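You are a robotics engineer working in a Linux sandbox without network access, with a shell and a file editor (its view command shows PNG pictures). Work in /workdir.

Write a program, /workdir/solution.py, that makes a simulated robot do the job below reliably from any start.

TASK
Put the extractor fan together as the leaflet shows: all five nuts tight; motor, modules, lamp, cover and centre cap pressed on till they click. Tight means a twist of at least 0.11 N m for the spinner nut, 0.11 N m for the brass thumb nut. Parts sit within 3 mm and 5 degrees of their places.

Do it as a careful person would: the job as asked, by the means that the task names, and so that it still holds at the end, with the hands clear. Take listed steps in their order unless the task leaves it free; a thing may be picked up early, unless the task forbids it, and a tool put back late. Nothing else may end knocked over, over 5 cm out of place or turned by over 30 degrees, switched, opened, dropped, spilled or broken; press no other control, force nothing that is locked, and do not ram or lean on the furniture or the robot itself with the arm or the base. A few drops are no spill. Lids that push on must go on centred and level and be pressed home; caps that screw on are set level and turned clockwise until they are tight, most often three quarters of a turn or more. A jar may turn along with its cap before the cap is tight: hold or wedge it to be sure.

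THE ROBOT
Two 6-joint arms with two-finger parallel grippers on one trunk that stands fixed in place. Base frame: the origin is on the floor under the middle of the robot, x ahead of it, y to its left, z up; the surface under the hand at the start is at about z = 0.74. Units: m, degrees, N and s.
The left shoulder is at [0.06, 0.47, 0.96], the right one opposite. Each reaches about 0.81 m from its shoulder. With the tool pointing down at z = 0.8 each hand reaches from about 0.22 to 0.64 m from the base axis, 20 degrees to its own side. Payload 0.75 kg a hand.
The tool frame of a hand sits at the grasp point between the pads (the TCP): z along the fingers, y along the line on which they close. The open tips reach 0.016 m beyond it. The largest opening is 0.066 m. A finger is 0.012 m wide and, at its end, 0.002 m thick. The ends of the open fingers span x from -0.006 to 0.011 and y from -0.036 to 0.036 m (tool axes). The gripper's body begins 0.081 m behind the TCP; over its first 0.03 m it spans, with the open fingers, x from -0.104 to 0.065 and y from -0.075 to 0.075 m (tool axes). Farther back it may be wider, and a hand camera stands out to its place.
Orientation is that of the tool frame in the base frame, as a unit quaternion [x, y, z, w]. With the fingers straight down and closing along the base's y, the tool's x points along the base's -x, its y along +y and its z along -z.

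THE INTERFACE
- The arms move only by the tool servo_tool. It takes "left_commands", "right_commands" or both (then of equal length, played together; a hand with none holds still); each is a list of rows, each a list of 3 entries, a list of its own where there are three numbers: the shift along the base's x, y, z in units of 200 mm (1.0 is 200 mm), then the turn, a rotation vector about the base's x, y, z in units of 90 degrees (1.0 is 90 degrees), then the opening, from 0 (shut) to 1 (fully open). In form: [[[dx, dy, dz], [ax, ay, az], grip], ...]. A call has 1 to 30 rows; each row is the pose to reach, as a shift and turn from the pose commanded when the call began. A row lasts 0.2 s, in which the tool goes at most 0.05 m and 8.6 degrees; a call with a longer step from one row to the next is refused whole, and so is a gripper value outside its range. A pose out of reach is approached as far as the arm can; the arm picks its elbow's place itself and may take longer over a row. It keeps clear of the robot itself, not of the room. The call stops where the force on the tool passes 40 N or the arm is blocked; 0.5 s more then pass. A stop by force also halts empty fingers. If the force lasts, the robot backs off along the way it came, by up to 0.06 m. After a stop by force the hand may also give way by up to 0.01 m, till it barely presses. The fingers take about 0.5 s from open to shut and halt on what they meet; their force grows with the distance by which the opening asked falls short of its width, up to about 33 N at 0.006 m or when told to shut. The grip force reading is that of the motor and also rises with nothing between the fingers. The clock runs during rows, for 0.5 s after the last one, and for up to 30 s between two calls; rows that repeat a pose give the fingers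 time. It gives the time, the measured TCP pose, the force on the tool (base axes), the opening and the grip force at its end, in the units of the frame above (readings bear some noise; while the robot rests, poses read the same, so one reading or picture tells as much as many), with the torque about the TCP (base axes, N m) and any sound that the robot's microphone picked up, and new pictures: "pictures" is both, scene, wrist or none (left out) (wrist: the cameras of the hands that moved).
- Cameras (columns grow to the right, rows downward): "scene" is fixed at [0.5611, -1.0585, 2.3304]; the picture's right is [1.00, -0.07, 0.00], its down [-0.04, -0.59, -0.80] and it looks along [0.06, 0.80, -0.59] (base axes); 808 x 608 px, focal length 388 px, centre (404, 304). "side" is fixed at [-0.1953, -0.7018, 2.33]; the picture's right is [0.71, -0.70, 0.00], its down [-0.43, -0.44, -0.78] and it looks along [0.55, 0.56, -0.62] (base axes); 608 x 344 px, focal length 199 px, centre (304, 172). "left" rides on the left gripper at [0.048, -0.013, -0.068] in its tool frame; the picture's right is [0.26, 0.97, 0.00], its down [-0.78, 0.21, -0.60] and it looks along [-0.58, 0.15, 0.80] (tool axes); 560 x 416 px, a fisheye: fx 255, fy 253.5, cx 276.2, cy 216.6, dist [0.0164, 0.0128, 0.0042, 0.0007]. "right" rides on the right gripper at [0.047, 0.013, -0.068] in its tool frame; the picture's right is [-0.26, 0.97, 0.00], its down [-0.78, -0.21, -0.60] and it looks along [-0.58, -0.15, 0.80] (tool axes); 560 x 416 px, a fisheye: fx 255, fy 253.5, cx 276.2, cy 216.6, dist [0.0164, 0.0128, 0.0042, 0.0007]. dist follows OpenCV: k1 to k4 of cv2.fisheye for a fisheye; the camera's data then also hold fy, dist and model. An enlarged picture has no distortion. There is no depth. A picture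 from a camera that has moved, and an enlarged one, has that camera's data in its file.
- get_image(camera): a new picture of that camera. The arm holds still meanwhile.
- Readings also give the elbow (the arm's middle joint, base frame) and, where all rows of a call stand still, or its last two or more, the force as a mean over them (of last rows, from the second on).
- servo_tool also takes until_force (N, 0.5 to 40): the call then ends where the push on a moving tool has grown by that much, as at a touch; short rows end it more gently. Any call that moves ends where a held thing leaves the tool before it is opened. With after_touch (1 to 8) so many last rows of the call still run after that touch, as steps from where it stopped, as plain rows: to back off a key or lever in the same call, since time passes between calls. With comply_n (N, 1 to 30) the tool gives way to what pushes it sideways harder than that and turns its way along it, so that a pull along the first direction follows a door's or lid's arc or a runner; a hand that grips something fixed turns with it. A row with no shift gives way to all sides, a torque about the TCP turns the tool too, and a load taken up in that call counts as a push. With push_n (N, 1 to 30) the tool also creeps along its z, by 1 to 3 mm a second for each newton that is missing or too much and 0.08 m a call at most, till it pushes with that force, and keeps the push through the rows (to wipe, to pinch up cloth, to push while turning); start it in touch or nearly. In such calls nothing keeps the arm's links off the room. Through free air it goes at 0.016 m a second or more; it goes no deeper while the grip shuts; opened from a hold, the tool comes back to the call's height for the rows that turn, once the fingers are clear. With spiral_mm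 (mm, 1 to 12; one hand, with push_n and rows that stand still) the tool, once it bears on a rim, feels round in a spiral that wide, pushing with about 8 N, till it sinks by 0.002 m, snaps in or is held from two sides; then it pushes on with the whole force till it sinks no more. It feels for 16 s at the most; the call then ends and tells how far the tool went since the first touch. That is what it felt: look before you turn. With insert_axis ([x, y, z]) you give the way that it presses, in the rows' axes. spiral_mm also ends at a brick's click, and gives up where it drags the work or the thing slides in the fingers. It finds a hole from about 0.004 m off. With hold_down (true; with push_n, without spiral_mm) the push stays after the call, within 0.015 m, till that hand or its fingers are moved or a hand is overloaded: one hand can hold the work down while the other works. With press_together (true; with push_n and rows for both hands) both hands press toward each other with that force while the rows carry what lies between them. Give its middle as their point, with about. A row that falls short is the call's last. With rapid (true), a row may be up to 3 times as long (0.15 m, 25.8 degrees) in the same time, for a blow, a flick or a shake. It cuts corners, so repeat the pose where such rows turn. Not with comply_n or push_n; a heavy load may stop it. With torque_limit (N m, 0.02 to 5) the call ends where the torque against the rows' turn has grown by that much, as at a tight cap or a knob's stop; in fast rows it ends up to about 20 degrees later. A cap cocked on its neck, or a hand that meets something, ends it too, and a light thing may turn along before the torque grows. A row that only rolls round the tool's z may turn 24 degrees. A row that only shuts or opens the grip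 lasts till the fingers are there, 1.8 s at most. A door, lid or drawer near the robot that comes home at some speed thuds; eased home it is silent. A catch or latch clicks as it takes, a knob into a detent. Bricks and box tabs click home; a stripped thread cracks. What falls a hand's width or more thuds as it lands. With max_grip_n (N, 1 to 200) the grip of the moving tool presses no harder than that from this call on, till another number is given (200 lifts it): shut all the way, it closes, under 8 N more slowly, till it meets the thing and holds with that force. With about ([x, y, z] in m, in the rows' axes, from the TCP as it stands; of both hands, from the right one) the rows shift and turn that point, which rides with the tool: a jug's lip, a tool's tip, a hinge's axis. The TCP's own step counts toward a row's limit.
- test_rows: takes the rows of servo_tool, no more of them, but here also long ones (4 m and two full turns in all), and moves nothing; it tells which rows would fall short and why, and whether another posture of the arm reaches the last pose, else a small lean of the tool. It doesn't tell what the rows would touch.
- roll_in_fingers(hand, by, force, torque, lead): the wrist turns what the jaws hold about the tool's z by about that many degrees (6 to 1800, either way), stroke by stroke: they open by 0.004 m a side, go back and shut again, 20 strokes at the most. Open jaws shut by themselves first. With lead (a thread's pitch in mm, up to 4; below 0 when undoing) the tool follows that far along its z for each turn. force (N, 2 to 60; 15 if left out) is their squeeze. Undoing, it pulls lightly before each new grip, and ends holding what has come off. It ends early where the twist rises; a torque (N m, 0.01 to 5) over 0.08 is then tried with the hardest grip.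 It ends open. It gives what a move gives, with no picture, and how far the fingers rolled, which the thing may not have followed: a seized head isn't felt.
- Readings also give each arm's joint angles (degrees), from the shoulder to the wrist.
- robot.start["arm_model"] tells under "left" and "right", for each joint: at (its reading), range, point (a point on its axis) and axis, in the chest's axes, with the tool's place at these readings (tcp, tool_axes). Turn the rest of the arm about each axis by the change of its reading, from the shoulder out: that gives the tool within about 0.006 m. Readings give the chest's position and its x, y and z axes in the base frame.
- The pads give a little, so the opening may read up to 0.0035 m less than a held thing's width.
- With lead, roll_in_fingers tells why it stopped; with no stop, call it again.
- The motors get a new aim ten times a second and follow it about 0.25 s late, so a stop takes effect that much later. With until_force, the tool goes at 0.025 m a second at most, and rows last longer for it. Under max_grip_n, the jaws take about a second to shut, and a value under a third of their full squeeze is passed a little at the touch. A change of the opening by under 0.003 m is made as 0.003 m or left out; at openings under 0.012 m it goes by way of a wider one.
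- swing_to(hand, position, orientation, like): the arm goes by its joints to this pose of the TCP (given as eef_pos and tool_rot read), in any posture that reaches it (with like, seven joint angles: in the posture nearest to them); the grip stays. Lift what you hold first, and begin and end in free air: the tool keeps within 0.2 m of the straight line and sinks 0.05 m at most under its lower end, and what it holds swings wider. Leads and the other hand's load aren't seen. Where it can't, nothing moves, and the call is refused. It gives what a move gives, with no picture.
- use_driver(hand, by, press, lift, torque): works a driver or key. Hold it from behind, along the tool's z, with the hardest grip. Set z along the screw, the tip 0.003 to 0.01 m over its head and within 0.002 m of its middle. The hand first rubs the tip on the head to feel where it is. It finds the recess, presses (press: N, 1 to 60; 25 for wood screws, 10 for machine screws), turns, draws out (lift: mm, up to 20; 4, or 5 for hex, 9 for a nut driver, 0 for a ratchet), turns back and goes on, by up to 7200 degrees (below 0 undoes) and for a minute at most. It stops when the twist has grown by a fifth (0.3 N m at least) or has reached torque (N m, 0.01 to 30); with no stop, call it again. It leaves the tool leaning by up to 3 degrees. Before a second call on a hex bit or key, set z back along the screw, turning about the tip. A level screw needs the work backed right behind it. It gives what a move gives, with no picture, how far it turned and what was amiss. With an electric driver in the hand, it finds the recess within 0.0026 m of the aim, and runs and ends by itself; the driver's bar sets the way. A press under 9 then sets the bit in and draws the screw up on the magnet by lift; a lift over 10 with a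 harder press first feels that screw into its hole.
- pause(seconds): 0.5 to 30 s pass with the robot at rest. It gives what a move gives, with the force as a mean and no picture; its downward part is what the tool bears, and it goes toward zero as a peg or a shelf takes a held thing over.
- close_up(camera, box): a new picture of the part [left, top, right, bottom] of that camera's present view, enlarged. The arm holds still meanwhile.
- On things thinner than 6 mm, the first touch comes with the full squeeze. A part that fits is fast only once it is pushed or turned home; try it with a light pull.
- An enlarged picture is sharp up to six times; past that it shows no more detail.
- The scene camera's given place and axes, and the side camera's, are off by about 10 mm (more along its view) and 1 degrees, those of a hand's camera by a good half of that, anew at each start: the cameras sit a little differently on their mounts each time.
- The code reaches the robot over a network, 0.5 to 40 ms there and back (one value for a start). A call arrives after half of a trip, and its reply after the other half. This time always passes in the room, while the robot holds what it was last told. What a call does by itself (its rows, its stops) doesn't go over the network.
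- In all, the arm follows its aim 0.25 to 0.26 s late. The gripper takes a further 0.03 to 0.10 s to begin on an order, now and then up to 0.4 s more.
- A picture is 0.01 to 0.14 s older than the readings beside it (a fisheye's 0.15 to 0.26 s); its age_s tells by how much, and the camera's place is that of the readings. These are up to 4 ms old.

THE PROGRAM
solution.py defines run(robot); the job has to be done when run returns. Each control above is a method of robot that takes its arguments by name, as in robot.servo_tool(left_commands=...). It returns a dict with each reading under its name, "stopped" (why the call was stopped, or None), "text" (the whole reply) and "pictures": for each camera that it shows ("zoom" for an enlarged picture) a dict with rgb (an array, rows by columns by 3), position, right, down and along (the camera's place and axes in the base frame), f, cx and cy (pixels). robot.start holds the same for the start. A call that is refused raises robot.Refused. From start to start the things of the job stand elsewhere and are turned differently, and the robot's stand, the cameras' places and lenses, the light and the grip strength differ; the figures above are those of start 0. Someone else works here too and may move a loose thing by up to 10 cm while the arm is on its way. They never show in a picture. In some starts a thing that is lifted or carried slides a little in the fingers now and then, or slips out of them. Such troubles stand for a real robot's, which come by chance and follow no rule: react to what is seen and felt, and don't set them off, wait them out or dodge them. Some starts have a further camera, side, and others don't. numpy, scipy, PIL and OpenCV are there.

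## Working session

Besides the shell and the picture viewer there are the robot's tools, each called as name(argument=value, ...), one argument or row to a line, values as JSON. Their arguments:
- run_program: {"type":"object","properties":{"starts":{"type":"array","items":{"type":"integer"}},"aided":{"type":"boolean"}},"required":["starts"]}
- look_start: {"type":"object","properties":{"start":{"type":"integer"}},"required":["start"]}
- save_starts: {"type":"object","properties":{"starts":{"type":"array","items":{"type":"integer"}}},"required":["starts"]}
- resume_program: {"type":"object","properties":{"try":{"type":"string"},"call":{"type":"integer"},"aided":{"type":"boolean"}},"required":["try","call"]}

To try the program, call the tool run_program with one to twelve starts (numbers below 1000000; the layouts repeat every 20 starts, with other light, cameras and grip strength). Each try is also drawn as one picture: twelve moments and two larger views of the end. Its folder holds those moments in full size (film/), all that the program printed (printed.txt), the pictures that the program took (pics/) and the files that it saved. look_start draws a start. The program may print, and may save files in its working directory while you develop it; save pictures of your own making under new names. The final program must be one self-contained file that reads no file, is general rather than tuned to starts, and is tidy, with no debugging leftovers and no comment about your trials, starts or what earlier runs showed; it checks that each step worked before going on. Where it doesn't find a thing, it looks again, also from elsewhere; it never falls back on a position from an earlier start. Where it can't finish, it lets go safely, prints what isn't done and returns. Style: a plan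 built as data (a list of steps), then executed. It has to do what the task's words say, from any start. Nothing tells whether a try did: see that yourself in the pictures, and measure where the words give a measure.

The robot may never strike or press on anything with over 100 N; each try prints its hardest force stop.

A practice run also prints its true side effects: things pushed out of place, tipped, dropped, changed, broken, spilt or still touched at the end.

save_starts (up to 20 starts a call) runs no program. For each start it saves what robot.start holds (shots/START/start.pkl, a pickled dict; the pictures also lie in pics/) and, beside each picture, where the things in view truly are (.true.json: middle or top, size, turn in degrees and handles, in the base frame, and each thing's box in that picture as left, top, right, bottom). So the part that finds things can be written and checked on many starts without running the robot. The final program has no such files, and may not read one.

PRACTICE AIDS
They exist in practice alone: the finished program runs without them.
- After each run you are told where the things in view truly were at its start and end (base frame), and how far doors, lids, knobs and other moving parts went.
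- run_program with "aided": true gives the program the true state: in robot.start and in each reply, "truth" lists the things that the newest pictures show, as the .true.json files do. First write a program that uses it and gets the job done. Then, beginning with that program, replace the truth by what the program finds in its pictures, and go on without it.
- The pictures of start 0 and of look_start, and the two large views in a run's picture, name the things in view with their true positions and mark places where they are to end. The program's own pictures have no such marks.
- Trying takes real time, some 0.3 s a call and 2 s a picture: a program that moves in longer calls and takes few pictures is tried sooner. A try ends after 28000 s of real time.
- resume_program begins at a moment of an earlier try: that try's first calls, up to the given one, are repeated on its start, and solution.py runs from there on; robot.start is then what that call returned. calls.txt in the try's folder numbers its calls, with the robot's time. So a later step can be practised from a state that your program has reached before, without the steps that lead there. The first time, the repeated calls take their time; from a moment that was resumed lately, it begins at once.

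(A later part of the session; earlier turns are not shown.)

run_program(
  starts=[2,10,11,14],
)

```text
start 2: the program ran to its end; ended at 1204 s after 565 calls; force stops 0; side effects: none; picture: runs/049_start2/film.png
truly, at the start (base frame, m): fan housing middle [0.386, 0.138, 0.779], turned -7.0 degrees; impeller middle [0.347, 0.528, 0.761], turned 7.0 degrees; fan grille middle [0.507, 0.549, 0.761], turned 92.0 degrees; fan motor middle [0.302, 0.283, 0.78], turned -159.0 degrees; spinner nut middle [0.455, 0.283, 0.758], turned -30.0 degrees; timer module middle [0.316, -0.394, 0.751], turned 92.0 degrees; humidity sensor middle [0.411, -0.209, 0.764], turned 92.0 degrees; pilot lamp middle [0.36, -0.162, 0.761], turned 49.0 degrees; terminal cover middle [0.307, -0.277, 0.767], turned -86.0 degrees; brass thumb nut middle [0.31, 0.388, 0.755], turned 74.0 degrees; brass thumb nut middle [0.515, 0.272, 0.751], turned -128.0 degrees; brass thumb nut middle [0.307, -0.335, 0.755], turned -170.0 degrees; brass thumb nut middle [0.529, -0.338, 0.755], turned -102.0 degrees; brass centre cap middle [0.552, -0.094, 0.752], turned 151.0 degrees; fan fittings board middle [0.41, -0.233, 0.744], turned -94.0 degrees; fan parts board middle [0.413, 0.414, 0.744], turned -89.0 degrees
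truly, at the end (base frame, m): fan housing middle [0.343, 0.004, 0.779], turned 179.0 degrees; impeller middle [0.374, 0.002, 0.789], turned -55.0 degrees; fan grille middle [0.507, 0.549, 0.761], turned 92.0 degrees; fan motor middle [0.373, 0.003, 0.778], turned -180.0 degrees; spinner nut middle [0.373, 0.003, 0.81], turned 105.0 degrees; timer module middle [0.332, -0.155, 0.76], turned 138.0 degrees; humidity sensor middle [0.267, 0.014, 0.765], turned 89.0 degrees; pilot lamp middle [0.269, 0.064, 0.762], turned 129.0 degrees; terminal cover middle [0.307, -0.277, 0.767], turned -86.0 degrees; brass thumb nut middle [0.31, 0.388, 0.755], turned 74.0 degrees; brass thumb nut middle [0.515, 0.272, 0.751], turned -128.0 degrees; brass thumb nut middle [0.529, -0.338, 0.755], turned -102.0 degrees; fan fittings board middle [0.41, -0.233, 0.744], turned -94.0 degrees; fan parts board middle [0.413, 0.414, 0.744], turned -89.0 degrees
timer: the timer could not be taken; trying again
timer: the timer could not be taken; trying again
timer: the timer could not be taken; trying again
timer: the timer could not be taken; trying again
timer: the timer could not be taken; trying again
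timer: the timer could not be taken; trying again
ABORT
END 1204.2

start 10: the program ran to its end; ended at 670 s after 388 calls; force stops 0; side effects: none; picture: runs/049_start10/film.png
truly, at the start (base frame, m): fan housing middle [0.408, -0.056, 0.779], turned 174.0 degrees; impeller middle [0.383, 0.359, 0.761], turned -58.0 degrees; fan grille middle [0.547, 0.291, 0.761], turned -77.0 degrees; fan motor middle [0.371, 0.147, 0.78], turned -87.0 degrees; spinner nut middle [0.302, 0.098, 0.749], turned -97.0 degrees; timer module middle [0.328, -0.527, 0.751], turned -55.0 degrees; humidity sensor middle [0.39, -0.333, 0.764], turned 90.0 degrees; pilot lamp middle [0.514, -0.436, 0.761], turned 94.0 degrees; terminal cover middle [0.561, -0.373, 0.767], turned 105.0 degrees; brass thumb nut middle [0.332, 0.223, 0.755], turned -20.0 degrees; brass thumb nut middle [0.422, 0.237, 0.755], turned 131.0 degrees; brass thumb nut middle [0.468, -0.406, 0.755], turned -10.0 degrees; brass thumb nut middle [0.431, -0.391, 0.755], turned -89.0 degrees; brass centre cap middle [0.374, -0.235, 0.756], turned 146.0 degrees; fan fittings board middle [0.407, -0.369, 0.744], turned -90.0 degrees; fan parts board middle [0.423, 0.256, 0.744], turned -94.0 degrees
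truly, at the end (base frame, m): fan housing middle [0.325, -0.031, 0.779], turned -95.0 degrees; impeller middle [0.327, -0.003, 0.789], turned -108.0 degrees; fan grille middle [0.547, 0.29, 0.761], turned -77.0 degrees; fan motor middle [0.328, -0.001, 0.778], turned -110.0 degrees; spinner nut middle [0.328, -0.001, 0.81], turned -49.0 degrees; timer module middle [0.328, -0.527, 0.751], turned -55.0 degrees; humidity sensor middle [0.311, -0.106, 0.765], turned 175.0 degrees; pilot lamp middle [0.261, -0.102, 0.762], turned 147.0 degrees; terminal cover middle [0.561, -0.373, 0.767], turned 105.0 degrees; brass thumb nut middle [0.332, 0.223, 0.755], turned -20.0 degrees; brass thumb nut middle [0.422, 0.237, 0.755], turned 131.0 degrees; brass thumb nut middle [0.468, -0.406, 0.755], turned -10.0 degrees; brass thumb nut middle [0.431, -0.391, 0.755], turned -89.0 degrees; brass centre cap middle [0.374, -0.235, 0.756], turned 146.0 degrees; fan fittings board middle [0.407, -0.369, 0.744], turned -90.0 degrees; fan parts board middle [0.423, 0.255, 0.744], turned -94.0 degrees
timer: the timer could not be taken; trying again
timer: no hand can take the timer; trying again
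timer: no hand can take the timer; trying again
timer: no hand can take the timer; trying again
timer: no hand can take the timer; trying again
timer: no hand can take the timer; trying again
ABORT
END 669.5

start 11: the program ran to its end; ended at 1300 s after 625 calls; force stops 0; side effects: none; picture: runs/049_start11/film.png
truly, at the start (base frame, m): fan housing middle [0.491, -0.025, 0.779], turned 91.0 degrees; impeller middle [0.342, 0.305, 0.761], turned -10.0 degrees; fan grille middle [0.535, 0.415, 0.761], turned 29.0 degrees; fan motor middle [0.317, 0.161, 0.776], turned -76.0 degrees; spinner nut middle [0.469, 0.18, 0.758], turned 112.0 degrees; timer module middle [0.508, -0.46, 0.764], turned 176.0 degrees; humidity sensor middle [0.614, -0.355, 0.751], turned 154.0 degrees; pilot lamp middle [0.553, -0.422, 0.761], turned 37.0 degrees; terminal cover middle [0.312, -0.449, 0.765], turned 160.0 degrees; brass thumb nut middle [0.38, 0.22, 0.755], turned 118.0 degrees; brass thumb nut middle [0.38, 0.463, 0.75], turned 169.0 degrees; brass thumb nut middle [0.444, -0.234, 0.755], turned 30.0 degrees; brass thumb nut middle [0.341, -0.272, 0.755], turned -25.0 degrees; brass centre cap middle [0.383, -0.334, 0.756], turned -23.0 degrees; fan parts board middle [0.402, 0.313, 0.744], turned -90.0 degrees; fan fittings board middle [0.431, -0.32, 0.744], turned -100.0 degrees
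truly, at the end (base frame, m): fan housing middle [0.34, -0.026, 0.779], turned -82.0 degrees; impeller middle [0.337, 0.002, 0.789], turned -34.0 degrees; fan grille middle [0.337, 0.003, 0.816], turned 8.0 degrees; fan motor middle [0.336, 0.004, 0.778], turned -74.0 degrees; spinner nut middle [0.336, 0.004, 0.81], turned -121.0 degrees; pilot lamp middle [0.294, -0.11, 0.762], turned 91.0 degrees; terminal cover middle [0.371, -0.098, 0.768], turned -82.0 degrees; brass thumb nut middle [0.27, 0.053, 0.815], turned 84.0 degrees; brass thumb nut middle [0.38, 0.463, 0.75], turned 169.0 degrees; brass thumb nut middle [0.444, -0.234, 0.755], turned 30.0 degrees; brass thumb nut middle [0.341, -0.272, 0.755], turned -25.0 degrees; brass centre cap middle [0.383, -0.334, 0.756], turned -23.0 degrees; fan fittings board middle [0.431, -0.32, 0.744], turned -100.0 degrees; fan parts board middle [0.402, 0.313, 0.744], turned -90.0 degrees
spinner nut: the left hand stopped: stopped in row 15 (left hand): the held thing left the tool; the commanded pose is now the measured one; trying again
humidity sensor: the humidity sensor could not be taken; trying again
humidity sensor: the humidity sensor could not be taken; trying again
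humidity sensor: the humidity sensor could not be taken; trying again
thumb nut: the left hand stopped: stopped in row 16 (left hand): the held thing left the tool; the commanded pose is now the measured one; trying again
thumb nut: the left hand stopped: stopped in row 5 (left hand): the held thing left the tool; the commanded pose is now the measured one; trying again
ABORT
END 1299.5

start 14: the program ran to its end; ended at 1046 s after 545 calls; force stops 0; side effects: none; picture: runs/049_start14/film.png
truly, at the start (base frame, m): fan housing middle [0.476, -0.044, 0.779], turned 87.0 degrees; impeller middle [0.317, 0.353, 0.761], turned -48.0 degrees; fan grille middle [0.576, 0.358, 0.76], turned -6.0 degrees; fan motor middle [0.441, 0.246, 0.78], turned -104.0 degrees; spinner nut middle [0.589, 0.194, 0.758], turned 172.0 degrees; timer module middle [0.518, -0.49, 0.751], turned -63.0 degrees; humidity sensor middle [0.39, -0.212, 0.764], turned -174.0 degrees; pilot lamp middle [0.426, -0.166, 0.747], turned -179.0 degrees; terminal cover middle [0.587, -0.364, 0.766], turned 103.0 degrees; brass thumb nut middle [0.41, 0.183, 0.755], turned -161.0 degrees; brass thumb nut middle [0.339, 0.224, 0.755], turned -114.0 degrees; brass thumb nut middle [0.325, -0.432, 0.755], turned -173.0 degrees; brass thumb nut middle [0.507, -0.274, 0.755], turned 47.0 degrees; brass centre cap middle [0.441, -0.358, 0.756], turned -64.0 degrees; fan parts board middle [0.424, 0.273, 0.744], turned -79.0 degrees; fan fittings board middle [0.428, -0.323, 0.744], turned -90.0 degrees
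truly, at the end (base frame, m): fan housing middle [0.336, -0.031, 0.779], turned -88.0 degrees; impeller middle [0.335, -0.003, 0.789], turned -88.0 degrees; fan grille middle [0.576, 0.358, 0.76], turned -6.0 degrees; fan motor middle [0.335, -0.001, 0.778], turned -137.0 degrees; spinner nut middle [0.335, -0.001, 0.81], turned 79.0 degrees; timer module middle [0.547, -0.538, 0.751], turned 110.0 degrees; humidity sensor middle [0.33, -0.107, 0.765], turned -178.0 degrees; pilot lamp middle [0.28, -0.109, 0.762], turned -46.0 degrees; terminal cover middle [0.587, -0.364, 0.766], turned 103.0 degrees; brass thumb nut middle [0.41, 0.183, 0.755], turned -161.0 degrees; brass thumb nut middle [0.339, 0.224, 0.755], turned -114.0 degrees; brass thumb nut middle [0.325, -0.432, 0.755], turned -173.0 degrees; brass thumb nut middle [0.507, -0.274, 0.755], turned 47.0 degrees; brass centre cap middle [0.441, -0.358, 0.756], turned -64.0 degrees; fan fittings board middle [0.428, -0.323, 0.744], turned -90.0 degrees; fan parts board middle [0.424, 0.273, 0.744], turned -79.0 degrees
timer: the timer could not be taken; trying again
timer: the timer could not be taken; trying again
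timer: the timer could not be taken; trying again
timer: the timer could not be taken; trying again
timer: the timer could not be taken; trying again
timer: the timer could not be taken; trying again
ABORT
END 1046.2
```

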